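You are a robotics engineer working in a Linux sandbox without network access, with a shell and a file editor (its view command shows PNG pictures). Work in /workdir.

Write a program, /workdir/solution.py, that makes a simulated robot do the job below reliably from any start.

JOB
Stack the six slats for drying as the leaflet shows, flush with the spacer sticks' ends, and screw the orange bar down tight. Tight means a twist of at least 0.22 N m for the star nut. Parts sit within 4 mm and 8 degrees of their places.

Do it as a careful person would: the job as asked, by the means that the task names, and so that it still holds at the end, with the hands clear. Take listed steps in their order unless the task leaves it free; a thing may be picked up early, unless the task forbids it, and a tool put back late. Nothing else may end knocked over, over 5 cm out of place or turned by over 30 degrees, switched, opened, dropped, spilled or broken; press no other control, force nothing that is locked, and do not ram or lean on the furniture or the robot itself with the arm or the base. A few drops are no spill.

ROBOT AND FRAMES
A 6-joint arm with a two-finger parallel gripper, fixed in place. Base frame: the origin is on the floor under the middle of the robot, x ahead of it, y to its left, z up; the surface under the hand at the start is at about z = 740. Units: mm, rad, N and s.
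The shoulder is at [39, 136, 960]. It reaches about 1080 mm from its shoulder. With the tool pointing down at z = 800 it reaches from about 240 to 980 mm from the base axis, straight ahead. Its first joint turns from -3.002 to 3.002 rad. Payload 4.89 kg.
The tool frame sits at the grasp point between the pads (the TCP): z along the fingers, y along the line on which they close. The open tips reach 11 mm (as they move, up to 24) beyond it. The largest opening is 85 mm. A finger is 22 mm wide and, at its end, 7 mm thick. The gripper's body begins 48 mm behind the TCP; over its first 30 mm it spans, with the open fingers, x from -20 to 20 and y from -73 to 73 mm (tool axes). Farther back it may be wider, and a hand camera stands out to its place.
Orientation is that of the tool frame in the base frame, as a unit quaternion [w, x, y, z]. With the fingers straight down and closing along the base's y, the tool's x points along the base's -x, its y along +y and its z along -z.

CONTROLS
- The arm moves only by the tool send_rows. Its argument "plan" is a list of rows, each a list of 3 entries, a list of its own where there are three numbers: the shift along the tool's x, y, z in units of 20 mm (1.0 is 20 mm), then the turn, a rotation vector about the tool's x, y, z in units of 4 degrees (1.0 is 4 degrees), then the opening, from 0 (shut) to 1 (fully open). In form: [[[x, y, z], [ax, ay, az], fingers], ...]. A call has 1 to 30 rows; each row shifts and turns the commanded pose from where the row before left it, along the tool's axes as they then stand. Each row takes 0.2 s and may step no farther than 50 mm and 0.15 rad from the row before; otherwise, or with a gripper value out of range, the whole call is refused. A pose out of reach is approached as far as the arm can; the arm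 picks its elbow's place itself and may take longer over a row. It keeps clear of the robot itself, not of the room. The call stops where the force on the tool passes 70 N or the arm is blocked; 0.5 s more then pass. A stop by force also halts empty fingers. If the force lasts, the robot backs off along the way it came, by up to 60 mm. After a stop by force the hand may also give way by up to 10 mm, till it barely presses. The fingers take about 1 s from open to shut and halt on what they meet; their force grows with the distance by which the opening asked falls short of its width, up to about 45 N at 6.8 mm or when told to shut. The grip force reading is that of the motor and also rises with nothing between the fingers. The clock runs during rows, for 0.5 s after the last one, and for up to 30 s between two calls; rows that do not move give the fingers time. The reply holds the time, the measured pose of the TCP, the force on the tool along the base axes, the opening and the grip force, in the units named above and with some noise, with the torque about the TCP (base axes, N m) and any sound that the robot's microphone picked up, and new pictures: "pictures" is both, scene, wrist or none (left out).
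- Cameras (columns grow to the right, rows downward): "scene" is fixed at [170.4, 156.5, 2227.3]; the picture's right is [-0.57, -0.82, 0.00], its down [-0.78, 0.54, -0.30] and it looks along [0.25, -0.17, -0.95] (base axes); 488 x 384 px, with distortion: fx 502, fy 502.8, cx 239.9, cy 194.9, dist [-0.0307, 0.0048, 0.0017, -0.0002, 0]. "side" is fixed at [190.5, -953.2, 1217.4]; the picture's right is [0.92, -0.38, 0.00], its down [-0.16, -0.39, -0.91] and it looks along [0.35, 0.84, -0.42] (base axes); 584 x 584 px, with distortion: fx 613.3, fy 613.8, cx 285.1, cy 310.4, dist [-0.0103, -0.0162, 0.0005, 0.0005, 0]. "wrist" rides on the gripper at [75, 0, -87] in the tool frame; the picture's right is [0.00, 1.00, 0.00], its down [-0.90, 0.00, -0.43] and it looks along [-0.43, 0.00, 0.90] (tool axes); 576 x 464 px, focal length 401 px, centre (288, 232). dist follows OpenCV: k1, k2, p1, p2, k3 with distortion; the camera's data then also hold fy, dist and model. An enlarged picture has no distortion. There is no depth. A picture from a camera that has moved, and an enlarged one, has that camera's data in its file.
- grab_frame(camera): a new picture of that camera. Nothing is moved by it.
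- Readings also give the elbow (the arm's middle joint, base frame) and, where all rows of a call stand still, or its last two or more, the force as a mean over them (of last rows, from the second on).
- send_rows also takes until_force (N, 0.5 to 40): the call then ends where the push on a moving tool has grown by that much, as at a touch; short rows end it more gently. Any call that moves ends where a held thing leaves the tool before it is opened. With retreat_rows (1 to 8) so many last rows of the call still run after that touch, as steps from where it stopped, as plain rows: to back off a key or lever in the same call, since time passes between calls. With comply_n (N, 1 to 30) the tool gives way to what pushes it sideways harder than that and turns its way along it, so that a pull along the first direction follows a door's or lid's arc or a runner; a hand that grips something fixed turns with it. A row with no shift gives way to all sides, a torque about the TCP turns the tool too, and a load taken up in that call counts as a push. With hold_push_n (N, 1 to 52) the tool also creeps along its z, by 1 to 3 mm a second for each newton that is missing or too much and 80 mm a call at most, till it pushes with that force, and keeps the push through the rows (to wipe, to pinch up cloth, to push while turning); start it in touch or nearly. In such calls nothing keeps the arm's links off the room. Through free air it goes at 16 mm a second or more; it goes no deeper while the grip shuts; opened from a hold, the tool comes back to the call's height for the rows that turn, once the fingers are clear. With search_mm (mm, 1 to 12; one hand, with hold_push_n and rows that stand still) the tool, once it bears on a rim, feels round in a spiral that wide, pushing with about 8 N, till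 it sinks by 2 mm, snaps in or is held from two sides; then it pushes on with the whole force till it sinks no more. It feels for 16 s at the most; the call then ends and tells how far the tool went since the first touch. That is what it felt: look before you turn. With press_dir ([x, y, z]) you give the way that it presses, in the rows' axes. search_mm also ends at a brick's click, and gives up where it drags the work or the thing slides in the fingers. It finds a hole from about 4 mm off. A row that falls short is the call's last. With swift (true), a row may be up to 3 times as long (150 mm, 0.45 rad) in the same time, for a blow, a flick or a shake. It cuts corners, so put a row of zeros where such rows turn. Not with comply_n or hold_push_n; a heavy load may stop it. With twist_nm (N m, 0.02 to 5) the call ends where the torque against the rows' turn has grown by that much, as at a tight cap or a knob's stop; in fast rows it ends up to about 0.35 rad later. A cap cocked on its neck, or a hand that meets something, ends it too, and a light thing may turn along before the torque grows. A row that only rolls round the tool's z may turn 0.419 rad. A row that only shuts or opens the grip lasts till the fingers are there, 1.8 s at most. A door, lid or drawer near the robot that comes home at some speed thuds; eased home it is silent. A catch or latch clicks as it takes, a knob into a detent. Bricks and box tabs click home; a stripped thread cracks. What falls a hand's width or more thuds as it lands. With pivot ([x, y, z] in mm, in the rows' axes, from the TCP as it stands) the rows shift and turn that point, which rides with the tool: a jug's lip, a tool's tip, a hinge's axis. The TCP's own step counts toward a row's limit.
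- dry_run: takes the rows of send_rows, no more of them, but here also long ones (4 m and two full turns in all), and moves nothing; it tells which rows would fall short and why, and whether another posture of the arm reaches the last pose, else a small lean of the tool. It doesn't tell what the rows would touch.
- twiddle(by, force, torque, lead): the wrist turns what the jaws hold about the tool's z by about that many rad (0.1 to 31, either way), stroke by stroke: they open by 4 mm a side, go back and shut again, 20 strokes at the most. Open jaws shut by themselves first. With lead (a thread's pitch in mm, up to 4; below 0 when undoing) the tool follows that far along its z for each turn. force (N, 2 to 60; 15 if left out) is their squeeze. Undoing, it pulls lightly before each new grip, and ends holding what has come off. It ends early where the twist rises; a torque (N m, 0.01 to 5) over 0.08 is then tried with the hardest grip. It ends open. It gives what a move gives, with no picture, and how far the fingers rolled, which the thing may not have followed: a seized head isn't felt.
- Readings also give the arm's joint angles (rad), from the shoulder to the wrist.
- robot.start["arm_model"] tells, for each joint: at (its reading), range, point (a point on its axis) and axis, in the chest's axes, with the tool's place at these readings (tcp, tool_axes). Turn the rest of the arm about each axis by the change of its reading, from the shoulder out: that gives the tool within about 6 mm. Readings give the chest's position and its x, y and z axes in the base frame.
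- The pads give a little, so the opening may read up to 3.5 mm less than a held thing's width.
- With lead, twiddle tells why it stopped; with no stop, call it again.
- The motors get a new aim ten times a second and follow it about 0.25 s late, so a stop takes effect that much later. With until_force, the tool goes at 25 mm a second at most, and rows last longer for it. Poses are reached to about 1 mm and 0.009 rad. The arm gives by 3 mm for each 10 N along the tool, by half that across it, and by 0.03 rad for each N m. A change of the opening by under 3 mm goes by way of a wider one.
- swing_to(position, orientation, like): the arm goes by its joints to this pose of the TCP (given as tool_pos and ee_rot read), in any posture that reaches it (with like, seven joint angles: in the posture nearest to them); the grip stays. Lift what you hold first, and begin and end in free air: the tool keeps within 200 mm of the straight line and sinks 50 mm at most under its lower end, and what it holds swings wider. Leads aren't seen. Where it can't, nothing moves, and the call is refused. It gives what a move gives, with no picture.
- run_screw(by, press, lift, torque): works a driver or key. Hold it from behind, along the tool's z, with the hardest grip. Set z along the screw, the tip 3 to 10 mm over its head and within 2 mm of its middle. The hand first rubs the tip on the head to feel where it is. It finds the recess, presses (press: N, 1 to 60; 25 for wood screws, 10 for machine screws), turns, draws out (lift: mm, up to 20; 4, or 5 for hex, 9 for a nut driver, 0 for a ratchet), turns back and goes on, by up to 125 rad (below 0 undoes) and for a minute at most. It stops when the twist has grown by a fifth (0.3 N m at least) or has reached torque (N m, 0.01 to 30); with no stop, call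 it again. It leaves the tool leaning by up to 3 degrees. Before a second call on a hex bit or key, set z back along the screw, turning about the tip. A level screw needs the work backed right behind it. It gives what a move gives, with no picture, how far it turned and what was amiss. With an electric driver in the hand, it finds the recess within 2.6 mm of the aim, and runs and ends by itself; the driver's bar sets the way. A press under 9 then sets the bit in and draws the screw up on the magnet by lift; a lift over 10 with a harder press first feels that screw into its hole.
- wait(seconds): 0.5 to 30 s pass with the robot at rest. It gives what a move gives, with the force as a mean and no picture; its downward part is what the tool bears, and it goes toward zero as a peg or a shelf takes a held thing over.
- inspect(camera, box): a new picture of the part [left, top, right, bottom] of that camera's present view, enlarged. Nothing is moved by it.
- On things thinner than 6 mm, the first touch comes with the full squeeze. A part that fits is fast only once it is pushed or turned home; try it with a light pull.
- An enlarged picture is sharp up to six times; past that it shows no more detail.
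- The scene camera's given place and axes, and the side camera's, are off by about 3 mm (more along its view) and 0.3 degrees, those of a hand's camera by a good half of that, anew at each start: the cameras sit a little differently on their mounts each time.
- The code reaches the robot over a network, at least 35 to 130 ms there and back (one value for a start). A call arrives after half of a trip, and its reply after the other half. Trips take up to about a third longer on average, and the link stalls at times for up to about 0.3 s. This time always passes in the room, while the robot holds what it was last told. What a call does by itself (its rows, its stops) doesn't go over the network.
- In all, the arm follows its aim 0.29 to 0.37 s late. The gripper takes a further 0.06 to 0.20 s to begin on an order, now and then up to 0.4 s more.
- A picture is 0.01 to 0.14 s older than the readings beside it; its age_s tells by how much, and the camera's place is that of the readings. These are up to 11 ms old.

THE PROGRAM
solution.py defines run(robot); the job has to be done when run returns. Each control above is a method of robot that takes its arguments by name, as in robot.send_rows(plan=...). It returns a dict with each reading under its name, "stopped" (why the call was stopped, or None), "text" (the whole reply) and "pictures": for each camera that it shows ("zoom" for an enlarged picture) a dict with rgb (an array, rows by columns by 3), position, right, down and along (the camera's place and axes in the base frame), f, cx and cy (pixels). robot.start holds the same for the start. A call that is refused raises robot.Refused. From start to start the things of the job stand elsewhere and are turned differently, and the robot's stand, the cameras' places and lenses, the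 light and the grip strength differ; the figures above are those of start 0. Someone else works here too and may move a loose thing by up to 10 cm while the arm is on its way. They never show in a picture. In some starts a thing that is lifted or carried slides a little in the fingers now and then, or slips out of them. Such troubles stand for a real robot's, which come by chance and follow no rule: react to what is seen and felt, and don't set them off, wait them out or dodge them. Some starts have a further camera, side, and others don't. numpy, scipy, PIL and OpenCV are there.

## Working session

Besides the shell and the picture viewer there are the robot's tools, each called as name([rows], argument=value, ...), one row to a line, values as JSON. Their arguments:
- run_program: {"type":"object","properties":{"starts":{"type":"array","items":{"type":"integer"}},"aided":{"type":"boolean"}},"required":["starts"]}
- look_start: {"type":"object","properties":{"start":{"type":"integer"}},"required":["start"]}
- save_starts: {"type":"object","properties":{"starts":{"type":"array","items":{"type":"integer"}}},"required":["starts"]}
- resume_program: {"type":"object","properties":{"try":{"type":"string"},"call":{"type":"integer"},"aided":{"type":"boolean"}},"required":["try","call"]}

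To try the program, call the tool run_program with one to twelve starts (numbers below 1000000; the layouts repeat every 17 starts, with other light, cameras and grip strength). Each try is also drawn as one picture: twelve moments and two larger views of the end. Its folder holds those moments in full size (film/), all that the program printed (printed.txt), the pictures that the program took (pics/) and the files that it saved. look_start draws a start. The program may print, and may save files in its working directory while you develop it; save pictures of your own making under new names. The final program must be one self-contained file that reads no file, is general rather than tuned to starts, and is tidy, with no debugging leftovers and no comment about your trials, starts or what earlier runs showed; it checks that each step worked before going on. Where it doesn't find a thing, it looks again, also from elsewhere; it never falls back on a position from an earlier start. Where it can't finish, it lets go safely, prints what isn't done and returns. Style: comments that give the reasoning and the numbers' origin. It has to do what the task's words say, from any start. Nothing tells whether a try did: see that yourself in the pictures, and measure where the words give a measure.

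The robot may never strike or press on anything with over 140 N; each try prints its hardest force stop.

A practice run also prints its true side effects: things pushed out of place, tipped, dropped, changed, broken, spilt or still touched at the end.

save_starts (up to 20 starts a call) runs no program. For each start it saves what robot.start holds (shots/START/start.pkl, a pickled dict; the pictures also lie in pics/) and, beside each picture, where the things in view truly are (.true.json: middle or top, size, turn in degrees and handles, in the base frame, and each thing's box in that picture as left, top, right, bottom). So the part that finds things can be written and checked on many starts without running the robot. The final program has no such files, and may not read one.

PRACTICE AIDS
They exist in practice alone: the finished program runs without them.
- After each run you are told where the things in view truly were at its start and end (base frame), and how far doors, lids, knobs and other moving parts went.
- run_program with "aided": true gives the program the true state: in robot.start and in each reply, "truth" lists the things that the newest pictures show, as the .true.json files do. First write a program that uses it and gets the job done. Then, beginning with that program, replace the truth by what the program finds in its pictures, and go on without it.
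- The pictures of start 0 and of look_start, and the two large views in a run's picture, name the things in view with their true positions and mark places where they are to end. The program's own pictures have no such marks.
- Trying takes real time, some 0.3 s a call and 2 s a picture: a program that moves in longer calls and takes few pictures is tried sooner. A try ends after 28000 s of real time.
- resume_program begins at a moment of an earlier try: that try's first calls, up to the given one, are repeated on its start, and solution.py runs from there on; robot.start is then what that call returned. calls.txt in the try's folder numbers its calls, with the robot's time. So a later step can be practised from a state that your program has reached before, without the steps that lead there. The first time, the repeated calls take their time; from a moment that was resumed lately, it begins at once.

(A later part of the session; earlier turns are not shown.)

```bash
cd /workdir; cat src/b_vision.py
```

```text
# ------------------------------------------------------------------------------------ vision

class View:
    """A picture, with its camera's pose in the frame that is worked in."""

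    def __init__(self, picture, frame=np.eye(4), mount=np.eye(4), grey=0.0, fingers=()):
        self.picture, self.fingers = picture, list(fingers)
        camera = shift(*picture["position"])
        axes = np.column_stack([picture[name] for name in ("right", "down", "along")])
        camera[:3, :3] = Rotation.from_matrix(axes).as_matrix()
        self.camera = inverse(frame) @ camera @ mount
        self.rgb = cv2.GaussianBlur(picture["rgb"].astype(np.float32), (0, 0), 0.6)
        log = self.logarithm()
        self.light = log.mean(axis=2)
        self.warm = log[..., 0] - log[..., 2] - np.float32(grey)
        self.maps = {}

    def logarithm(self):
        """Differences of these do not change with shade; the 6 tames the grain in the dark."""
        return np.log(cv2.GaussianBlur(self.rgb, (0, 0), 0.7) + 6)

    def project(self, points, camera=None):
        p = self.picture
        local = apply(inverse(self.camera if camera is None else camera), points)
        depth = np.maximum(local[..., 2], 1.0)
        x, y = local[..., 0] / depth, local[..., 1] / depth
        if p.get("dist") is not None:
            k1, k2, p1, p2, k3 = p["dist"]
            r = np.minimum(x * x + y * y, 2.0)
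            s = 1 + k1 * r + k2 * r ** 2 + k3 * r ** 3
            x, y = (x * s + 2 * p1 * x * y + p2 * (r + 2 * x * x),
                    y * s + 2 * p2 * x * y + p1 * (r + 2 * y * y))
        return np.stack([x * p["f"] + p["cx"], y * p.get("fy", p["f"]) + p["cy"]], axis=-1) - 0.5

    def sees(self, points, solids=()):
        pixel = self.project(points)
        seen = ((pixel > 2) & (pixel < np.array(self.light.shape[::-1]) - 3)).all(axis=-1)
        for box in [*self.fingers, *solids]:
            seen[seen] = ~box.hides(self.camera[:3, 3], points[seen])
        return seen

    def colour_map(self, kind):
        """How much each pixel looks like that kind of part (None: the jig), from 0 to 1.

        Against the grey bench, log(red / blue) is 0.25 to 0.47 on the slats, about 0.62 on the
        sticks, 1.25 on the bar and 0 on the black nuts; log(blue / green) is 0.4 on the jig.
        """
        if kind not in self.maps:
            if kind is None:
                blue = np.diff(self.logarithm())[..., 1]
                likeness = ramp(blue - min(np.median(blue), 0.1), 0.12, 0.3)
            elif kind is SLAT:
                likeness = ramp(self.warm, 0.1, 0.26) * ramp(self.warm, 0.62, 0.52)
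            elif kind is STICK:
                likeness = ramp(self.warm, 0.25, 0.55) * ramp(self.warm, 1.0, 0.85)
                likeness *= ramp(self.darkness(), 0.1, 0.35)
            elif kind is BAR:
                likeness = ramp(self.warm, 0.65, 0.95)
            else:
                likeness = ramp(np.abs(self.warm), 0.35, 0.2) * ramp(self.darkness(), 0.2, 0.6)
            self.maps[kind] = likeness.astype(np.float32)
        return self.maps[kind]

    def darkness(self):
        """How much darker a pixel is than the bench and slats around it, some 30 mm across."""
        sigma = 30 * self.picture["f"] / max(self.camera[2, 3] - BENCH, 150) / 4
        weight = ((self.warm > -0.25) & (self.warm < 0.5)).astype(np.float32) + 1e-4
        total, count = (cv2.GaussianBlur(cv2.resize(image, None, fx=0.25, fy=0.25,
                                                    interpolation=cv2.INTER_AREA), (0, 0), sigma)
                        for image in (np.exp(self.light) * weight, weight))
        return cv2.resize(np.log(total / count), self.light.shape[::-1]) - self.light


def sample(image, pixel):
    """The image's values at an array of pixels with two leading axes."""
    return cv2.remap(image, pixel.astype(np.float32), None, cv2.INTER_LINEAR,
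                     borderMode=cv2.BORDER_REPLICATE)


def find_edges(view, edges, pose, reach, colour=None, solids=()):
    """Looks across a model's visible edges, up to reach pixels to each side, for the picture's.

    With a colour map only the silhouette is sought, where that colour ends: this is coarse, but
    shadows cannot mislead it. Without, any step in colour counts. Returns the model's samples,
    their normals in the picture and the pixels found, and which of these are clear steps.
    """
    points = apply(pose, edges[:, 0])
    along, level, side = (edges[:, k] @ pose[:3, :3].T for k in (1, 2, 3))
    sight = view.camera[:3, 3] - points
    front = [(normal * sight).sum(axis=1) > 0 for normal in (level, side)]
    use = front[0] ^ front[1] if colour is not None else front[0] | front[1]
    use[use] = view.sees(points[use], solids)
    if not use.any():
        return edges[use], np.zeros((0, 2)), np.zeros((0, 2)), np.zeros(0, bool)
    pixel = view.project(points[use])
    tangent = view.project(points[use] + along[use] / 2) - pixel
    tangent /= np.linalg.norm(tangent, axis=1, keepdims=True) + 1e-9
    normal = tangent[:, ::-1] * [1, -1]
    outward = view.project(points[use] + (level[use] + side[use]) / 2) - pixel
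    normal *= np.sign((normal * outward).sum(axis=1, keepdims=True))
    steps = np.arange(-reach - 1, reach + 1.1, 0.5)
    lines = pixel[:, None] + steps[:, None] * normal[:, None]
    image = view.rgb if colour is None else colour
    profile = sum(sample(image, lines + k * tangent[:, None]) for k in (-1, 0, 1)) / 3
    slope = profile[:, :-2] - profile[:, 2:]
    if colour is None:
        strength = np.linalg.norm(slope, axis=2) / (profile.mean(axis=(1, 2))[:, None] + 15)
    else:
        strength = slope
    middle = strength[:, 1:-1]
    peaks = middle * ((middle >= strength[:, :-2]) & (middle >= strength[:, 2:]))
    best = (peaks * np.exp(-0.5 * (steps[2:-2] / reach) ** 2)).argmax(axis=1)
    rows = np.arange(len(best))
    before, peak, after = (strength[rows, best + k] for k in range(3))
    between = np.clip((after - before) / (2 * (2 * peak - before - after) + 1e-9), -1, 1)
    found = pixel + (steps[2:-2][best] + between / 2)[:, None] * normal
    return edges[use], normal, found, peaks[rows, best] > (0.04 if colour is None else 0.08)


def solve(misses, start, sigma, scale):
    """Robust least squares. The numbers are held near 0 by their sigma; a miss of more than
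    scale pixels counts for little."""
    values, sigma = np.array(start, float), np.asarray(sigma, float)
    base = misses(values)
    slopes = np.column_stack([(misses(values + step) - base) / 1e-4
                              for step in np.eye(len(values)) * 1e-4])
    change = np.zeros(len(values))
    for _ in range(6):
        weight = 1 / (1 + ((base + slopes @ change) / scale) ** 2) ** 2
        weighted = slopes.T * weight
        change = -np.linalg.solve(weighted @ slopes + np.diag(sigma ** -2),
                                  weighted @ base + values / sigma ** 2)
    return values + change


# How far a part may be from its expected pose: along its x, y and z, and about them.
LYING = (20, 20, 0.02, 1e-4, 1e-4, 0.3)
FALLEN = (3, 3, 3, 0.1, 0.05, 0.05)
THREADED = (0.3, 0.3, 0.02, 1e-4, 1e-4, 0.3)
GRIPPED = (5, 0.5, 0.1, 0.002, 0.002, 0.01)
SLID = (5, 0.5, 3, 0.01, 0.1, 0.01)         # flat pads leave it free only in their own plane


class Part:
    """A part as it was last seen, with the share of its edges that the pictures bore out."""

    def __init__(self, kind, pose, support=1.0):
        self.kind, self.pose, self.support = kind, pose, support

    def boxes(self):
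        return [box.at(self.pose) for box in self.kind.boxes]

    def points(self):
        return apply(self.pose, self.kind.points)

    def middle(self):
        return apply(self.pose, [0, 0, self.kind.height / 2])

    def laid_at(self, z):
        return Part(self.kind, flat(*self.middle()[:2], z, heading(self.pose)), self.support)

    def strays(self, other):
        """The farthest that a point of the part is from the same point of the other."""
        return np.linalg.norm(self.points() - other.points(), axis=1).max()

    def lies_at(self, z):
        """Whether it lies level and upright at this height, as closely as pictures tell."""
        return self.strays(self.laid_at(z)) < 3.5

    def freedom(self):
        return LYING if self.pose[2, 2] > 0.999 else FALLEN


def fit_part(views, kind, pose, sigma=LYING, coarse=(8, 5, 3), fine=(2, 1.5), solids=()):
    """Moves a part's model onto its edges in the views: first its silhouette, then all edges."""
    values = np.zeros(6)
    every_edge = np.concatenate([kind.edges, kind.holes])
    for stage, reach in enumerate([*coarse, *fine]):
        rough = stage < len(coarse)
        found = [find_edges(view, kind.edges if rough else every_edge, pose @ twist(values), reach,
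                            view.colour_map(kind) if rough else None, solids) for view in views]

        def misses(trial):
            return np.concatenate([
                ((view.project(apply(pose @ twist(trial), edges[:, 0])) - pixel) * normal).sum(1)[clear]
                for view, (edges, normal, pixel, clear) in zip(views, found)])

        values = solve(misses, values, sigma, reach * 0.6)
    # The long sides fit wherever the part has slid along them, so ends and holes count apart.
    edges, clear = (np.concatenate([item[k] for item in found]) for k in (0, 3))
    good = clear.copy()
    good[clear] = np.abs(misses(values)) < 0.7 * fine[-1]
    crosswise = np.abs(edges[:, 1, 0]) < 0.8
    shares = [good[group].mean() for group in (crosswise, ~crosswise) if group.sum() >= 5]
    return Part(kind, pose @ twist(values), min(shares, default=0.0))


def best_of(parts):
    return max(parts, key=lambda part: part.support)


def top_view(views, maps, xs, ys, z, solids=()):
    """The views' maps laid on a level grid: 1 where they show the colour, -1 where they do not,
    and 0 where nothing is seen. Steep lines of sight count most, as they show no side faces."""
    grid = np.stack([*np.meshgrid(xs, ys), np.full((len(ys), len(xs)), z)], axis=-1)
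    total, weights = np.zeros((2, len(ys), len(xs)))
    for view, image in zip(views, maps):
        sight = view.camera[:3, 3] - grid
        weight = view.sees(grid, solids) * (sight[..., 2] / np.linalg.norm(sight, axis=-1)) ** 6
        total += weight * (2 * sample(image, view.project(grid)) - 1)
        weights += weight
    return (total / (weights + 1e-6)).astype(np.float32)


def match_outline(evidence, outline, cell, period, count, least):
    """Places where the outline is filled with the colour and a 6 mm band round it is not.
    Yields (column, row, yaw, score), best first; a perfect match scores 1."""
    radius = np.linalg.norm(outline, axis=1).max()
    half = int((radius + 10) / cell)
    best, best_yaw = np.full(evidence.shape, -1.0), np.zeros(evidence.shape)

    def filled(shape, yaw, centre):
        corners = apply(turn(z=yaw), np.pad(outline, ((0, 0), (0, 1))))[:, :2] / cell + centre
        return cv2.fillPoly(np.zeros(shape, np.uint8), [np.int32(corners * 16)], 1, shift=4)

    for yaw in np.linspace(0, period, int(period * radius / 7) + 3, endpoint=False):
        inside = filled((2 * half + 1,) * 2, yaw, half)
        gap = cv2.distanceTransform(1 - inside, cv2.DIST_L2, 3) * cell
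        band = (gap > 2) & (gap < 8.1)
        kernel = 0.6 * inside / inside.sum() - 0.4 * band / band.sum()
        score = cv2.filter2D(evidence, -1, np.float32(kernel), borderType=cv2.BORDER_CONSTANT)
        best_yaw[score > best] = yaw
        best = np.maximum(best, score)
    for _ in range(count):
        row, column = np.unravel_index(best.argmax(), best.shape)
        if best[row, column] < least:
            return
        yield column, row, best_yaw[row, column], best[row, column]
        taken = filled(best.shape, best_yaw[row, column], [column, row])
        best[cv2.distanceTransform(1 - taken, cv2.DIST_L2, 3) * cell < 10] = -1


def find_lying(views, kind, count, solids):
    """Up to count parts of one kind that lie flat on the bench, apart from the known solids."""
    cell = 3.0 if kind in (SLAT, BAR) else 2.0
    xs, ys = np.arange(*BENCH_X, cell), np.arange(*BENCH_Y, cell)
    evidence = top_view(views, [view.colour_map(kind) for view in views], xs, ys,
                        BENCH + kind.height - 4, solids)
    rated = []
    for column, row, yaw, score in match_outline(evidence, kind.outline, cell, kind.period,
                                                 count + 2, 0.35):
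        part = fit_part(views, kind, flat(xs[column], ys[row], BENCH, yaw), solids=solids)
        rated.append((score * part.support, part))
    parts = []
    # True parts rate over 0.4, and shadows and the leaflet's drawings under 0.3. A part that lies
    # on its side or on another one has under 0.6 of its edges where a flat one would.
    for rating, part in sorted(rated, key=lambda item: -item[0]):
        taken = solids + [box for other in parts for box in other.boxes()]
        if rating > 0.33 and part.support > 0.6 and clearance(part.points(), taken) > -4:
            parts.append(part)
    return parts[:count]


class Surplus:
    """What a view shows of one kind of part beyond the things that are known to be there.

    Its maps hold that kind's colour (1), other colours (-1), and the picture's edges as the
    cosine and sine of their doubled direction. What known things account for is left at 0, and
    so is the room, since the leaflet shows drawings of all the parts.
    """

    def __init__(self, view, kind, parts, room):
        self.view, self.kind = view, kind
        p, (rows, columns) = view.picture, view.light.shape
        u, v = np.meshgrid(np.arange(1, columns, 2) - p["cx"], np.arange(1, rows, 2) - p["cy"])
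        rays = np.stack([u, v, np.full(u.shape, p["f"])], axis=-1) / p["f"] @ view.camera[:3, :3].T

        def depth(boxes):
            return np.min([np.full(u.shape, 1e4)]
                          + [box.entry(view.camera[:3, 3], rays) for box in boxes], axis=0)

        def full(image, margin=1):
            image = cv2.resize(np.float32(image), (columns, rows), interpolation=cv2.INTER_NEAREST)
            return cv2.dilate(image, np.ones((margin, margin)))

        depths = {each: depth(box for part in parts if part.kind is each for box in part.boxes())
                  for each in KINDS}
        backdrop = depth([*room, FAR_SIDE])
        nearest = np.min([depth([BENCH_TOP, PLATE, *JIG_SOLIDS, *view.fingers]), backdrop,
                          *depths.values()], axis=0).clip(1.0)
        self.depth = full(nearest)
        likeness = view.colour_map(kind)
        if kind is NUT:
            # On shaded wood a nut is hardly darker than its ground, but there its grey tells.
            grey = full(np.min([depths[each] for each in (SLAT, STICK, BAR)], axis=0) > nearest, 7)
            likeness = np.maximum(likeness, (1 - grey) * ramp(np.abs(view.warm), 0.22, 0.12))
        # The second colour is for the nut's brass, which is as warm as the bar's paint.
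        colours = [np.minimum(2 * image - 1, 1 - full(depths[each] <= nearest, 5))
                   for each, image in ((kind, likeness), (BAR, view.colour_map(BAR)))]
        # Over a flat face the inverse depth is linear, so its Laplacian marks the known edges.
        fresh = 1 - full(np.abs(cv2.Laplacian(1 / nearest, cv2.CV_64F)) * nearest > 2e-3, 2)
        log = np.log(view.rgb + 10)
        dx, dy = (cv2.Sobel(log, cv2.CV_32F, *order) / 8 for order in ((1, 0), (0, 1)))
        cosine, sine = (dy * dy - dx * dx).sum(axis=2), (-2 * dx * dy).sum(axis=2)
        power = np.hypot(cosine, sine) + 1e-9
        # Wood grain and soft shadows stay under a slope of about 0.04.
        weight = fresh * ramp(np.sqrt(power), 0.04, 0.12) / power
        maps = np.dstack([*colours, cosine * weight, sine * weight])
        self.maps = np.float16(maps * (1 - full(backdrop <= nearest, 5))[..., None])

    def blurred(self, sigma):
        """The maps for a rougher search. Blur fades a thin edge, which is partly made up for."""
        gain = np.float32([1, 1, sigma ** 0.5, sigma ** 0.5])
        return cv2.GaussianBlur(np.float32(self.maps), (0, 0), sigma) * gain

    def score(self, maps, poses, edges, colour):
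        """For many poses at once, how well the edges and their faces' colour are borne out."""
        p, local = self.view.picture, np.float32(inverse(self.view.camera) @ poses)
        point, along, *normals = (np.float32(edges[:, k]) @ local[:, :3, :3].transpose(0, 2, 1)
                                  for k in range(4))
        point += local[:, None, :3, 3]

        def read(points):
            depth = np.maximum(points[..., 2], 1)
            u, v = (np.float32(points[..., k] / depth * p["f"] + centre - 0.5)
                    for k, centre in enumerate((p["cx"], p["cy"])))
            seen = depth < cv2.remap(self.depth, u, v, cv2.INTER_NEAREST) + 3
            return cv2.remap(maps, np.where(seen, u, np.float32(-9)), v, cv2.INTER_NEAREST)

        distance = np.sqrt(np.einsum("ijk,ijk->ij", point, point))
        facing = [(np.einsum("ijk,ijk->ij", n, point) / -distance).clip(0) for n in normals]
        faces = sum(read(point - 4 * normals[1 - k])[..., colour] * facing[k] for k in (0, 1))
        x, y = (along[..., k] - along[..., 2] * point[..., k] / point[..., 2] for k in (0, 1))
        _, _, cosine, sine = read(point).transpose(2, 0, 1)
        lines = (cosine * (x * x - y * y) + sine * 2 * x * y) / (x * x + y * y + 0.05)
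        return (faces + lines * (facing[0] + facing[1] > 0)).sum(axis=1)


def likely_spots(surpluses, near, count):
    """The places with the most of a kind's colour that no known part accounts for. A dropped
    part seldom bounces over 150 mm, so places near to where it was lost count more."""
    xs, ys = np.arange(*BENCH_X, 4.0), np.arange(*BENCH_Y, 4.0)
    views, kind = [surplus.view for surplus in surpluses], surpluses[0].kind
    colours = 2 if kind is NUT else 1
    maps = [np.float32(each.maps[..., :colours].max(axis=2).clip(0) + 1) / 2 for each in surpluses]
    amount = np.max([cv2.GaussianBlur(top_view(views, maps, xs, ys, BENCH + z) ** 2, (0, 0),
                                      kind.radius / 10) for z in (10, 35, 60, 85, 110)], axis=0)

    def distance(point):
        return np.hypot(xs - point[0], (ys - point[1])[:, None])

    if near is not None:
        amount *= 0.2 + np.exp(-0.5 * (distance(near) / 130) ** 2)
    for _ in range(count):
        row, column = np.unravel_index(amount.argmax(), amount.shape)
        yield np.array([xs[column], ys[row]])
        amount[distance([xs[column], ys[row]]) < 40 + kind.radius] = 0


def find_fallen(surpluses, spot, solids):
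    """A part that lies near the spot in any attitude, on whatever it has landed.

    Many guesses climb toward a better score by random steps, first on blurred maps and then,
    the best of them only, on sharper ones. The winners are fitted to the pictures' edges.
    """
    kind, random = surpluses[0].kind, np.random.default_rng(0)
    surpluses = [s for s in surpluses if s.view.sees(np.array([[*spot[:2], BENCH + 20]]))[0]]
    if not surpluses:
        return Part(kind, flat(*spot[:2], BENCH), 0.0)
    edges = kind.edges[random.permutation(len(kind.edges))[:90]]
    middle = shift(z=kind.height / 2)
    levers = np.array([1, 1, 1, 20, 0.7 * kind.radius, 0.7 * kind.radius])

    def about_middle(shifts, rotations):
        poses = np.tile(np.eye(4), (len(shifts), 1, 1))
        poses[:, :3, :3], poses[:, :3, 3] = rotations.as_matrix(), shifts
        return poses @ inverse(middle)

    def rate(poses, maps):
        total = sum(surplus.score(image, poses, samples, colour)
                    for surplus, image in zip(surpluses, maps)
                    for colour, samples in enumerate([edges, COLLAR] if kind is NUT else [edges]))
        lowest = (poses[:, 2, :3] @ edges[:, 0].T).min(axis=1) + poses[:, 2, 3]
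        return total / len(surpluses) - 2 * np.maximum(BENCH - lowest, 0)

    count = 8000
    rolls = random.choice([0, 0, 1, np.pi / 2, np.pi], count) + random.normal(0, 0.2, count)
    angles = np.column_stack([random.uniform(0, 2 * np.pi, count), random.normal(0, 0.15, count),
                              rolls])
    places = np.column_stack([spot[:2] + random.normal(0, 15 + 0.3 * kind.radius, (count, 2)),
                              BENCH + 7 + 125 * random.random(count) ** 2])
    poses = about_middle(places, Rotation.from_euler("ZYX", angles))
    for sigma, keep, rounds in ((7.0, 500, 25), (3.5, 150, 50), (1.5, 40, 90)):
        maps = [surplus.blurred(sigma) for surplus in surpluses]
        rating = np.concatenate([rate(poses[k:k + 500], maps) for k in range(0, len(poses), 500)])
        best = np.argsort(-rating)[:keep]
        poses, rating = poses[best], rating[best]
        for _ in range(rounds):
            steps = (random.normal(0, sigma, (keep, 6)) * random.uniform(0.3, 2.5, (keep, 1))
                     * (random.random((keep, 6)) < 0.5) / levers)
            trial = poses @ middle @ about_middle(steps[:, :3], Rotation.from_rotvec(steps[:, 3:]))
            new = rate(trial, maps)
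            poses[new > rating], rating = trial[new > rating], np.maximum(new, rating)
    parts = [fit_part([s.view for s in surpluses], kind, pose, FALLEN, (), (4, 3, 2, 2), solids)
             for pose in poses[np.argsort(-rating)[:5]]]
    rating = rate(np.array([part.pose for part in parts]), maps)
    part = parts[rating.argmax()]
    # A true part scores 45 to 95 on its 90 samples, a shadow or a known part's edge under 20.
    part.support *= np.clip(rating.max() / 45, 0, 1)
    # Of the attitudes that look alike, the one with z up is taken, and then the one with y up.
    part.pose = max((part.pose @ same for same in kind.symmetries),
                    key=lambda pose: pose[2, 2] + pose[2, 1])
    return part


def spot_jig(view, robot):
    """The jig's rough frame from its blue plate, with y pointing away from the robot's place,
    and how fully the plate is seen (0 to 1)."""
    xs, ys = np.arange(-300, 1200, 4.0), np.arange(-1200, 1200, 4.0)
    evidence = top_view([view], [view.colour_map(None)], xs, ys, BENCH + 8)
    column, row, yaw, score = next(match_outline(evidence, rectangle(-135, 135, -78, 78), 4.0,
                                                 np.pi, 1, -1.0))
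    frame = flat(xs[column], ys[row], 0, yaw)
    return frame if apply(inverse(frame), robot)[1] < 0 else frame @ turn(z=np.pi), score


def rod_edges(view):
    """The outlines of the rods' bright threaded ends, which depend on where the camera is."""
    samples = []
    for x in (-ROD_X, ROD_X):
        toward = (view.camera[:3, 3] - [x, 0, 0]) * [1, 1, 0]
        distance = np.linalg.norm(toward)
        if distance > 30:
            toward /= distance
            for side, z in itertools.product((-1, 1), np.arange(ROD_TOP - 21, ROD_TOP - 2)):
                out = side * np.cross([0, 0, 1], toward)
                samples.append([[x, 0, z] + 4 * out, [0, 0, 1], toward, out - toward])
    return np.array(samples).reshape(-1, 4, 3)


def fit_jig(views, frame, mount_sigma=(1e-3,) * 3 + (1e-6,) * 3):
    """The jig's frame and the error in the hand camera's mounting, fitted together.

    Seen from several sides and heights the two come apart, since only the mounting's error
    turns with the hand. Returns the frame, the mounting's correction and the edges' support.
    """
    values = np.zeros(9)
    given = [view.camera for view in views]

    def cameras(trial):
        to_jig = inverse(frame @ flat(trial[0], trial[1], 0, trial[2]))
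        return [to_jig @ camera @ twist(trial[3:]) for camera in given]

    for reach in (10, 6, 4, 3, 2, 1.5, 1.5):
        found = []
        for view, camera in zip(views, cameras(values)):
            view.camera = camera
            # The plate's outline against the bench is the safe guide while the fit is far off.
            rough = reach > 4
            edges = PLATE_EDGES if rough else np.concatenate([JIG_EDGES, rod_edges(view)])
            found.append(find_edges(view, edges, np.eye(4), reach,
                                    view.colour_map(None) if rough else None, JIG_SOLIDS))

        def misses(trial):
            return np.concatenate([
                ((view.project(edges[:, 0], camera) - pixel) * normal).sum(1)[clear]
                for view, camera, (edges, normal, pixel, clear) in zip(views, cameras(trial), found)])

        values = solve(misses, values, [50, 50, 0.3, *mount_sigma], reach * 0.6)
    for view, camera in zip(views, given):
        view.camera = camera
    support = (np.abs(misses(values)) < 1).sum() / max(1, sum(len(f[3]) for f in found))
    return frame @ flat(values[0], values[1], 0, values[2]), twist(values[3:]), support


def bench_grey(view):
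    """The camera's colour cast, read off the neutral bench round the jig."""
    xs, ys = np.meshgrid(np.arange(-300, 300, 5.0), np.arange(-200, 150, 5.0))
    grid = np.stack([xs, ys, np.full(xs.shape, BENCH)], axis=-1)
    warm = sample(view.warm, view.project(grid))[view.sees(grid)]
    return float(np.median(warm[np.abs(warm) < 0.2]))


def find_leaflet(views):
    """The blocks that the leaflet takes up, and how clearly it stands out (0 to 1).

    It is a white card of 420 x 322 mm that leans back by 35 degrees on a foot 193 mm deep. Its
    lower edge gives its distance and turn, and then its sides give its place along that edge.
    """
    slope = turn(x=np.radians(55))

    def best(poses, border, inward):
        inner, outer = (np.array([apply(pose @ slope, border + k * inward) for pose in poses])
                        for k in (4, -4))
        total, count = 0.0, 1.0
        for view in views:
            seen = view.sees(inner, JIG_SOLIDS)
            step = sample(view.light, view.project(inner)) - sample(view.light, view.project(outer))
            total += (np.clip(step / 0.3, -1, 1) * seen).sum(axis=1)
            count += seen.sum(axis=1)
        index = total.argmax()
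        return poses[index], total[index] / count[index]

    pose, clear = best([flat(0, y, BENCH, yaw) for y in np.arange(90, 330, 3.0)
                        for yaw in np.radians(np.arange(-20, 20.1, 1.0))],
                       np.array([[x, 0, 0] for x in range(-200, 201, 10)]), np.array([0, 1, 0]))
    sides = np.array([[x, s, 0] for x in (-210, 210) for s in range(10, 320, 10)])
    pose, _ = best([pose @ shift(x) for x in np.arange(-200, 200, 2.0)], sides,
                   -np.sign(sides) * [1, 0, 0])
    return [Box((-216, 216), (-4, 326), (-40, 7), pose @ slope),
            Box((-216, 216), (-7, 195), (0, 6), pose)], clear


def find_wall(views):
    """The x of the room's wall, which ends the bench on the left: the wall's paint is bluer than
    the bench by about 0.06. If it is not seen, it is taken to be past the limits of the search."""
    xs, ys = np.arange(BENCH_X[0], -250, 2.0), np.arange(-200, 200, 5.0)
    warm = top_view(views, [(np.clip(view.warm, -0.12, 0) + 1) / 2 for view in views], xs, ys, BENCH)
    step = np.convolve(np.median(warm, axis=0), np.repeat([1, -1], 15) / 15, "valid")
    return xs[step.argmax() + 15] if step.max() > 0.025 else BENCH_X[0]
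```

```bash
cd /workdir; sed -n 1,470p src/d_job.py
```

```text
# ------------------------------------------------------------------------------------ grasps

class Side:
    """A face that a part may lie on. Its frame, given in the part's, has z up and y across the
    width that is gripped. The fingertips end floor mm over it.

    The lists hold the grasps to be tried: how far beyond the middle the part is held, as the
    camera sees it, the hand's skew to it and the hand's roll, both in degrees.
    """

    def __init__(self, frame, width, floor, backs=(0,), skews=(0,), rolls=(0,)):
        self.frame, self.width, self.floor = frame, width, floor
        self.backs, self.skews, self.rolls = backs, skews, rolls


Y_UP = turn(x=-np.pi / 2)
NUT_FLOOR = 7.0                 # the nut's knob begins 8 mm over its foot
# The upright side comes first, with the usual place to hold it. The stick's hole must stay clear
# of the palm (20 mm) and the rod (4 mm); the bar is held so that one of its holes is in view. A
# tumbled part is held high, so that it can be tipped over, and a tumbled nut by two lobes' tips.
SIDES = {
    SLAT: [Side(np.eye(4), 50, 2.5, (0, -20, 20, -60, 60), rolls=(0, -4, 4, -8, 8)),
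           Side(shift(0, -25, 7.5) @ Y_UP, 15, 34, (0, -40, 40), rolls=(0, -15, 15))],
    STICK: [Side(np.eye(4), 22, 2.5, (29, 0, -29, -48, 48), (0, -20, 20, -35, 35, -50, 50)),
            Side(shift(0, -11, 7) @ Y_UP, 14, 12, (0, -29, 29, -48, 48), (0, -25, 25, -45, 45))],
    BAR: [Side(np.eye(4), 28, 2.0, (-18, -27, -9, 20, -45, 45), rolls=(0, -4, 4, -8, 8))]
    + [Side(flat(x, 0, 0, np.pi / 2), 26, 2.0, (30, -30, 48, -48)) for x in (-ROD_X, ROD_X)],
    NUT: [Side(np.eye(4), 33, NUT_FLOOR, skews=(0, -15, 15, 30)),
          Side(shift(0, -16.5, 15) @ Y_UP @ turn(z=np.pi / 2), 38, 5)]
    + [Side(shift(z=22) @ turn(x=np.pi) @ turn(z=np.radians(yaw)), 38, 2) for yaw in (30, 90, 150)]}
# By how much the place of the grasp may vary for a part that goes straight to the stack.
LEEWAY = {SLAT: 20, STICK: 0, BAR: 9, NUT: 0}


class Grasp:
    """A way to take a part, which is the tool's pose in the part's frame.

    The plain grasp is square to the upright part. Near the wall or at the end of the arm's reach
    the hand leans about its closing line (pitch) or across it (roll), or stands askew and lets
    the closing pads turn the part; such a part is put aside and then taken plainly.
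    """

    def __init__(self, kind, side, floor, way, back, pitch, skew, roll, slack):
        def pose(skew, roll):
            attitude = turn(z=skew) @ DOWN @ turn(y=pitch) @ turn(x=roll)
            tip, half = tip_reach(side.width), side.width / 2 + 7 + slack
            tips = apply(attitude, np.insert(rectangle(-11, 11, -half, half), 2, tip, 1))
            pad = apply(attitude, [0, 0, tip - 6])
            return side.frame @ way @ shift(back - pad[0], -pad[1], floor - tips[:, 2].min()) @ attitude

        self.side, self.tool = side, pose(skew, roll)
        # The pads square up a stick, but a nut may stay caught by its tips.
        self.swing = 0.0 if kind is NUT else skew
        self.held = inverse(pose(skew - self.swing, 0.0))
        across = 38.0 if kind is NUT else side.width / np.cos(skew) + 22 * abs(np.tan(skew))
        self.opening = across + 2 * slack
        off = abs(back - side.backs[0])
        self.plain = side is SIDES[kind][0] and pitch == skew == 0 and off <= LEEWAY[kind]
        # The hand's lean when the part is upright says how far a tumbled part is from done.
        turned = lean(inverse(self.held)) + 0.1 * abs(pitch) + 0.7 * abs(skew) + 2 * abs(roll)
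        self.cost = np.degrees(turned) - slack + 0.25 * off + (0 if self.plain else 30)

    def over(self, part, distance=0.0):
        """The tool's pose at that distance before the grasp, along the way it comes in."""
        return part.pose @ shift(*(distance * self.side.frame[:3, 2])) @ self.tool


@functools.lru_cache(maxsize=None)
def grasps(kind, raised=0.0):
    """The ways to take a part, the best first, with the upright grasps raised by so much."""
    found = []
    for side in SIDES[kind]:
        upright = side is SIDES[kind][0]
        ways = kind.ways if upright else (np.eye(4), turn(z=np.pi))
        pitches = (0, -12, 12, -22, 22, -32, 32, -42, 42)
        found += [Grasp(kind, side, side.floor + raised * upright, way, back, *np.radians(angles), slack)
                  for way in ways for back in side.backs for slack in (5, 3)
                  for angles in itertools.product(pitches, side.skews, side.rolls)]
    return sorted(found, key=lambda grasp: grasp.cost)


def set_down(held, most_lean):
    """The held part's pose on a place of the bench: upright, or as near to that as the hand can
    lean. A stick tips off its side at 33 degrees, a slat at 17; a nut may need a second round."""
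    tool = inverse(held.pose)
    axis = np.cross(tool[:3, 2], [0, 0, -1]) + 1e-4 * tool[:3, 1]
    part = Part(held.kind, turn(*(max(0.0, lean(tool) - most_lean) * axis / np.linalg.norm(axis))))
    return shift(*-part.middle()[:2], -part.points()[:, 2].min()) @ part.pose


# ------------------------------------------------------------------------------------- steps

class Step:
    """A part's place in the stack, and the part once it is there."""

    def __init__(self, kind, target, raised=0.0):
        self.kind, self.target, self.raised = kind, target, raised
        self.z = target[2, 3]
        self.part = None

    def is_met(self, part):
        """Whether the part sits well within the 4 mm and 8 degrees allowed."""
        x, y, _ = part.pose[:3, 3] - self.target[:3, 3]
        if self.kind is SLAT and -7 < x < 0:
            x = 0.0             # the end wall stops it at -3, but its shadow makes that seem more
        turned = abs(wrap(heading(part.pose) - heading(self.target), self.kind.period))
        return (part.kind is self.kind and part.lies_at(self.z) and np.hypot(x, y) < 2.8
                and (turned * self.kind.radius < 5 or self.kind is NUT))


def leaflet_steps():
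    steps = []
    for course in range(3):
        z = BEARER_TOP + course * COURSE
        steps += [Step(SLAT, flat(0, y, z)) for y in (SLAT_Y, -SLAT_Y)]
        if course < 2:
            # Beside the end wall the lowest stick is held 3 mm higher, for the knuckles' sake.
            steps += [Step(STICK, flat(x, 0, z + SLAT.height, np.pi / 2),
                           3.0 if course == 0 and x < 0 else 0.0) for x in (-ROD_X, ROD_X)]
    z += SLAT.height
    steps.append(Step(BAR, flat(0, 0, z)))
    return steps + [Step(NUT, flat(x, 0, z + BAR.height)) for x in (-ROD_X, ROD_X)]


def upright(x, y, z, yaw=np.pi / 2):
    return flat(x, y, z, yaw) @ DOWN


# From 320 mm over the bench the hand camera sees about 580 x 600 mm, mostly ahead of itself.
# The last picture is taken toward the robot, to see behind the stack.
SURVEY = [(-270, -195, 1), (-290, 40, 1), (0, -60, 1), (380, 40, 1), (450, -195, 1), (90, -195, 1),
          (0, 90, -1)]
SURVEY_Z = BENCH + 320.0
STACK_SPACE = Box((-123, 123), (-67, 67), (BENCH, CARRY_Z))
# Shifts along and across a placed part, and turns, from which a look for it starts.
SEARCH_ON_STACK = {SLAT: ((0, 6, 12), (0, -5, 5, -10, 10), (0, -0.05, 0.05)),
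                   STICK: ((0,), (0,), np.arange(-0.5, 0.51, 0.06)), BAR: ((0,), (0,), (0,))}
TIGHT = 0.35                    # N m: the 0.22 asked for, and a margin for the reading's noise


class Job:
    def __init__(self, robot):
        self.robot, self.hand = robot, Hand(robot)
        self.steps = leaflet_steps()
        self.room = []          # the wall and the leaflet
        self.loose = []
        self.held = None        # with its pose in the tool's frame
        self.doubt = None       # a spot where things may not be as they were last seen
        self.shaken = False     # whether something may have fallen on the stack
        self.failed = []        # the tool's poses at grasps that came to nothing

    def parts(self):
        return self.loose + [step.part for step in self.steps if step.part]

    def solids(self, but=None):
        return self.room + JIG_SOLIDS + [PLATE] + [box for part in self.parts() if part is not but
                                                   for box in part.boxes()]

    def missing(self, kind):
        return (sum(step.kind is kind for step in self.steps)
                - sum(part.kind is kind for part in self.parts()))

    # ------------------------------------------------------------------------------ travel

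    def load_points(self, tool):
        return apply(tool @ self.held.pose, self.held.kind.points)

    def aloft(self, tool):
        """The pose, raised so that hand and load pass 15 mm over all that is on the bench."""
        lowest = apply(tool, hand_points(round(self.hand.width)))[:, 2].min()
        if self.held:
            lowest = min(lowest, self.load_points(tool)[:, 2].min())
        top = max([ROD_TOP] + [part.points()[:, 2].max() for part in self.parts()])
        return shift(z=max(0.0, CARRY_Z - tool[2, 3], top + 15 - lowest)) @ tool

    def route(self, start, goal):
        """Poses from start to goal that keep hand and load clear of the wall and the leaflet:
        straight if that is free, else by way of points over the bench's open front part."""
        hand = self.hand

        def room_at(pose):
            room = hand.room(pose, hand.width, self.room)
            if self.held:
                room = min(room, clearance(self.load_points(pose), self.room))
            return room if abs(posture(hand.frame @ pose)[1]) < 3.0 else -1.0

        def over(pose, x, y):
            return shift(x - pose[0, 3], y - pose[1, 3]) @ pose

        def length(way):
            return sum(apart(a, b) + 20 for a, b in zip(way, way[1:]))

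        spots = list(itertools.product((-300, -150, 0, 150, 300), (-150, -30, 70)))
        ways = [[start, goal]]
        ways += [[start, over(end, *spot), goal] for spot in spots for end in (start, goal)]
        ways += [[start, over(start, *a), over(goal, *b), goal] for a in spots for b in spots]
        needed = min(12.0, room_at(start) - 1, room_at(goal) - 1)
        for way in sorted(ways, key=length):
            poses = [hand.within_reach(pose) for a, b in zip(way, way[1:])
                     for pose in hand.line(a, b, 36.0)]
            if all(room_at(pose) >= needed for pose in poses):
                return poses
        raise Setback("there is no free way for the hand")

    def rising(self):
        """The way up to carrying height: straight at first, then inward if reach demands it."""
        hand = self.hand
        top = self.aloft(hand.aim)
        if top[2, 3] < hand.aim[2, 3] + 2:
            return [hand.aim]
        clear = at_height(hand.aim, min(hand.aim[2, 3] + 40, top[2, 3]))
        return hand.line(hand.aim, clear, 14.0) + hand.line(clear, hand.within_reach(top), 30.0)

    def travel(self, goal):
        hand = self.hand
        up, above = self.rising(), hand.within_reach(self.aloft(goal))
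        down = hand.line(above, goal, 30.0) if goal[2, 3] < above[2, 3] - 1 else []
        hand.trim = np.zeros(3)
        hand.follow(up + self.route(up[-1], above) + down)
        hand.shed_drift()

    def look_from(self, pose):
        """A picture from that pose, or from as near to it as the arm gets."""
        self.hand.opening = 85.0
        with contextlib.suppress(OutOfReach):
            self.travel(pose)
        return self.hand.look()

    def look_round(self, spot):
        """Pictures of a spot from four sides, each from as near as the hand has room."""
        hand, views = self.hand, []
        offsets = sorted(itertools.product((-30, -75, -120, 20, 60), (0, -70, 70, -130, 130)),
                         key=lambda offset: np.hypot(offset[0] + 30, offset[1]))
        for yaw in np.array([0, 0.5, 1, -0.5]) * np.pi:
            poses = (self.aloft(flat(*spot[:2], CARRY_Z + 30, yaw) @ shift(*offset) @ DOWN)
                     for offset in offsets)
            pose = next((pose for pose in poses
                         if hand.reaches(pose) and hand.room(pose, 85, self.room) > 15), None)
            if pose is not None:
                views.append(self.look_from(pose))
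        return views

    # ----------------------------------------------------------------------------- finding

    def find_jig(self):
        """Takes the bench frame from the jig. The arm may hide it from the scene camera, so
        that is asked again with the hand drawn back to either side."""
        hand = self.hand
        for place in (None, (300, -330), (330, 330), (520, -100)):
            hand.use_frame(np.eye(4))
            if place:
                hand.move(upright(*place, SURVEY_Z + 40, 0.0))
            scene = View(self.robot.grab_frame(camera="scene")["pictures"]["scene"])
            frame, score = spot_jig(scene, SHOULDER)
            if score < 0.45:
                continue
            hand.use_frame(frame)
            view = self.look_from(upright(0, -60, SURVEY_Z))
            # The end wall, blue like the plate, draws the rough match up to 25 mm toward itself.
            rough, _ = spot_jig(view, apply(inverse(hand.frame), SHOULDER))
            frame, _, support = max((fit_jig([view], rough @ shift(x)) for x in (0, 8, 16, 24, -8)),
                                    key=lambda fit: fit[2])
            if support > 0.55:
                hand.use_frame(hand.frame @ frame)
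                hand.grey = bench_grey(hand.view(hand.reply))
                return
        raise Setback("the jig is not to be seen")

    def survey_pictures(self, attempt):
        """The replies with pictures of the whole bench; each attempt is from other places."""
        nudge, replies = 25.0 * (attempt % 3), []
        for x, y, facing in SURVEY:
            self.look_from(upright(x + nudge, y - nudge, SURVEY_Z, facing * np.pi / 2))
            replies.append(self.hand.reply)
        return replies

    def find_room(self, views):
        leaflet, clear = find_leaflet(views[1:4])
        if clear < 0.5:
            raise Setback("the leaflet is not to be seen")
        wall = find_wall(views[:2])
        self.room = leaflet + [Box((wall - 300, wall), (-1500, 1000), (0, 2500))]

    def calibrate(self, high):
        """Measures the jig and the hand camera's mounting, given to about 1.7 mm and 0.17
        degrees, closely enough for holes with 0.75 mm of play."""
        views = [high] + [self.look_from(upright(*pose)) for pose in (
            (0, -100, 920), (-45, 0, 960, 0.0), (0, -15, 940), (45, 0, 960, np.pi))]
        frame, mount, support = fit_jig(views, np.eye(4), (1.0,) * 3 + (0.002,) * 3)
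        if support < 0.65:
            raise Setback("the jig's edges do not fit its model")
        self.hand.use_frame(self.hand.frame @ frame)
        self.hand.mount = self.hand.mount @ mount

    def prepare(self, attempt):
        self.room = []
        self.find_jig()
        replies = self.survey_pictures(attempt)
        views = [self.hand.view(reply) for reply in replies]
        self.find_room(views)
        self.calibrate(views[2])
        views = [self.hand.view(reply) for reply in replies]
        self.find_room(views)
        self.find_loose(views, None)

    def survey(self, attempt):
        spot, self.doubt = self.doubt, None
        views = self.look_round(spot)
        self.find_loose([self.hand.view(reply) for reply in self.survey_pictures(attempt)] + views,
                        spot)

    def find_loose(self, views, near):
        """Checks the known loose parts against new pictures, and seeks those that are missing:
        first flat on the bench, then in any attitude. One that lies in its place counts as placed."""
        kept = []
        for part in self.loose:
            solids = self.solids(but=part)
            seen = fit_part(views, part.kind, part.pose, part.freedom(), (), (4, 3, 2), solids)
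            if seen.support > 0.5:
                kept.append(seen)
            elif max(view.sees(part.points(), solids).mean() for view in views) < 0.5:
                kept.append(part)       # it is hidden, and will be looked at before it is taken
        self.loose = kept
        for kind in KINDS:
            if self.missing(kind):
                self.loose += find_lying(views, kind, self.missing(kind), self.solids())
        for kind in KINDS:
            while self.missing(kind) and self.seek(kind, views, near):
                pass
        for step in self.steps:
            if not step.part and all(lower.part for lower in self.steps if lower.z < step.z):
                step.part = next((part for part in self.loose if step.is_met(part)), None)
                self.loose = [part for part in self.loose if part is not step.part]

    def seek(self, kind, views, near):
        """Searches the likely spots for a fallen part. Each guess gets a close look, till one is
        beyond doubt; from afar, a shadow may pass for a black nut."""
        parts, solids = self.parts(), self.solids()
        surpluses = [Surplus(view, kind, parts, self.room) for view in views]
        best = Part(kind, np.eye(4), 0.0)
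        for spot in likely_spots(surpluses, near, 4):
            spot = find_fallen(surpluses, spot, solids).middle()
            closer = [Surplus(view, kind, parts, self.room) for view in self.look_round(spot)]
            if any(each.view.sees(spot[None], self.room)[0] for each in closer):
                best = best_of([best, find_fallen(closer + surpluses, spot, solids)])
            if best.support > 0.65:
                break
        if best.support > 0.45:
            self.loose.append(best.laid_at(BENCH) if best.lies_at(BENCH) else best)
        return best.support > 0.45

    # ------------------------------------------------------------------------------ taking

    def best_grasp(self, part, raised=0.0):
        """The first grasp with 2 mm of room, or else the tight one with the most, and rather not
        one that has failed. Returns it after its rating, which is the lower the better."""
        hand = self.hand
        others = self.solids(but=part)
        obstacles = others + part.boxes() + [Box((-900, 900), (-900, 900), (0, BENCH - 1))]
        best = (np.inf, None)
        for grasp in grasps(part.kind, raised):
            if grasp.cost >= best[0]:
                break
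            tool = grasp.over(part)
            if (grasp.opening > 85 or (part.pose @ grasp.side.frame)[2, 2] < 0.5 or lean(tool) > 1.0
                    or not hand.reaches(tool) or not hand.reaches(shift(z=45) @ tool)):
                continue
            room = hand.room(tool, grasp.opening, obstacles)
            if room > 0:
                room = min(room, hand.room(tool, grasp.side.width, others),
                           hand.room(grasp.over(part, 28), grasp.opening, obstacles))
            if room > 0 and grasp.swing:
                pivot = shift(tool[0, 3], tool[1, 3])
                room = min([room] + [1 + clearance(apply(
                    pivot @ turn(z=share * grasp.swing) @ inverse(pivot), part.points()), others)
                    for share in (0.3, 0.6, 1.0)])
            failures = sum(apart(tool, other) < 12 and abs(tool - other)[:3, :3].max() < 0.25
                           for other in self.failed)
            rating = grasp.cost + 25 * max(0.0, 2 - room) + 20 * failures
            if room > 0 and rating < best[0]:
                best = (rating, grasp)
        return best

    def locate(self, part, views):
        """A part in new pictures; one that lies flat may have been pushed some way."""
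        kind, solids = part.kind, self.solids(but=part)
        fits = [fit_part(views, kind, part.pose, LYING, (20, 12, 6, 3), (3, 2), solids)
                ] if part.lies_at(BENCH) else []
        return best_of(fits + [fit_part(views, kind, part.pose, part.freedom(), (), (5, 3, 2), solids)])

    def approach(self, part, raised):
        """Brings the hand to 60 mm before a grasp of the part, and makes sure of where it lies."""
        hand, kind = self.hand, part.kind
        for _ in range(3):
            grasp = self.best_grasp(part, raised)[1]
            if not grasp:
                raise Setback(f"the fingers have no room at the {kind.name}")
            hand.opening = grasp.opening
            above = hand.within_reach(shift(z=32) @ grasp.over(part, 28))
            if apart(hand.aim, above) < 25 and abs(rotvec(inverse(hand.aim) @ above)).max() < 0.3:
                hand.move(above)
            else:
                self.travel(above)
            view, points = hand.look(), part.points()
            seen = self.locate(part, [view])
            hidden = view.sees(points, self.solids(but=part)).sum() < 0.7 * view.sees(points).sum()
            if hidden or seen.support < 0.45:
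                seen = self.locate(part, self.look_round(part.middle()))
                if seen.support < 0.45:
                    self.loose.remove(part)
                    raise Setback(f"the {kind.name} is not where it was")
                hand.opening = grasp.opening
                self.travel(above)
            elif part.freedom() is FALLEN:
                return grasp    # one picture cannot better what four sides have shown
            moved, part.pose = seen.strays(part), seen.pose
            if moved < 4:
                return grasp
        raise Setback(f"the {kind.name} is not seen clearly")

    def take(self, part, raised=0.0):
        hand, kind = self.hand, part.kind
        grasp = self.approach(part, raised)
        tool = grasp.over(part)
        self.failed.append(tool)
        hand.move(grasp.over(part, 28), 16.0)
        hand.settle(grasp.over(part, 28), 0.8)
        if hand.feel(tool, 2.5, 6.0):
            raise Setback(f"the fingers met something at the {kind.name}")
        hand.settle(tool, 0.8)
        hand.grip(0.0)
        least, most = (29, 40) if kind is NUT else (grasp.side.width - 4.5, grasp.side.width + 2)
        if not least < hand.width < most:
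            hand.grip(grasp.opening)
            raise Setback(f"the fingers did not close on the {kind.name}")
        self.failed.pop()
        self.loose.remove(part)
        self.held = Part(kind, shift(z=(inverse(hand.pose) @ tool)[2, 3]) @ grasp.held)
        return grasp

    def measure_held(self):
        """Finds where the part sits in the fingers, in which it may have slid."""
        hand, kind = self.hand, self.held.kind
        hand.look()
        view = View(hand.reply["pictures"]["wrist"], hand.frame @ hand.pose, hand.mount, hand.grey,
                    finger_boxes(hand.width))
        best = fit_part([view], kind, self.held.pose, GRIPPED, (), (8, 5, 3, 2))
        if best.support < 0.85:
            starts = itertools.product((0,) if kind is SLAT else (0, -4, 4, -8, 8), (0, -4),
                                       (0, -0.12, 0.12))
            slid = best_of(fit_part([view], kind, self.held.pose @ shift(x, 0, z) @ turn(y=pitch),
                                    SLID, (), (10, 5, 3, 2)) for x, z, pitch in starts)
            # The freer fit always does a little better; only a clear gain shows a slide.
            if slid.support > best.support + 0.12:
                best = slid
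        if best.support < 0.45 or not self.is_holding():
            raise Setback(f"the {kind.name} is not seen in the fingers")
        self.held = best

    def is_holding(self):
        """The thinnest part is 12 mm, and the pads give by up to 3.5 mm."""
        return self.held is not None and self.hand.width > 8.5

    def let_go(self):
        """Opens by 3.5 mm a side, and returns the part where it was let go."""
        part = Part(self.held.kind, self.hand.pose @ self.held.pose)
        self.hand.grip(self.hand.width + 7.5)
        self.held = None
```

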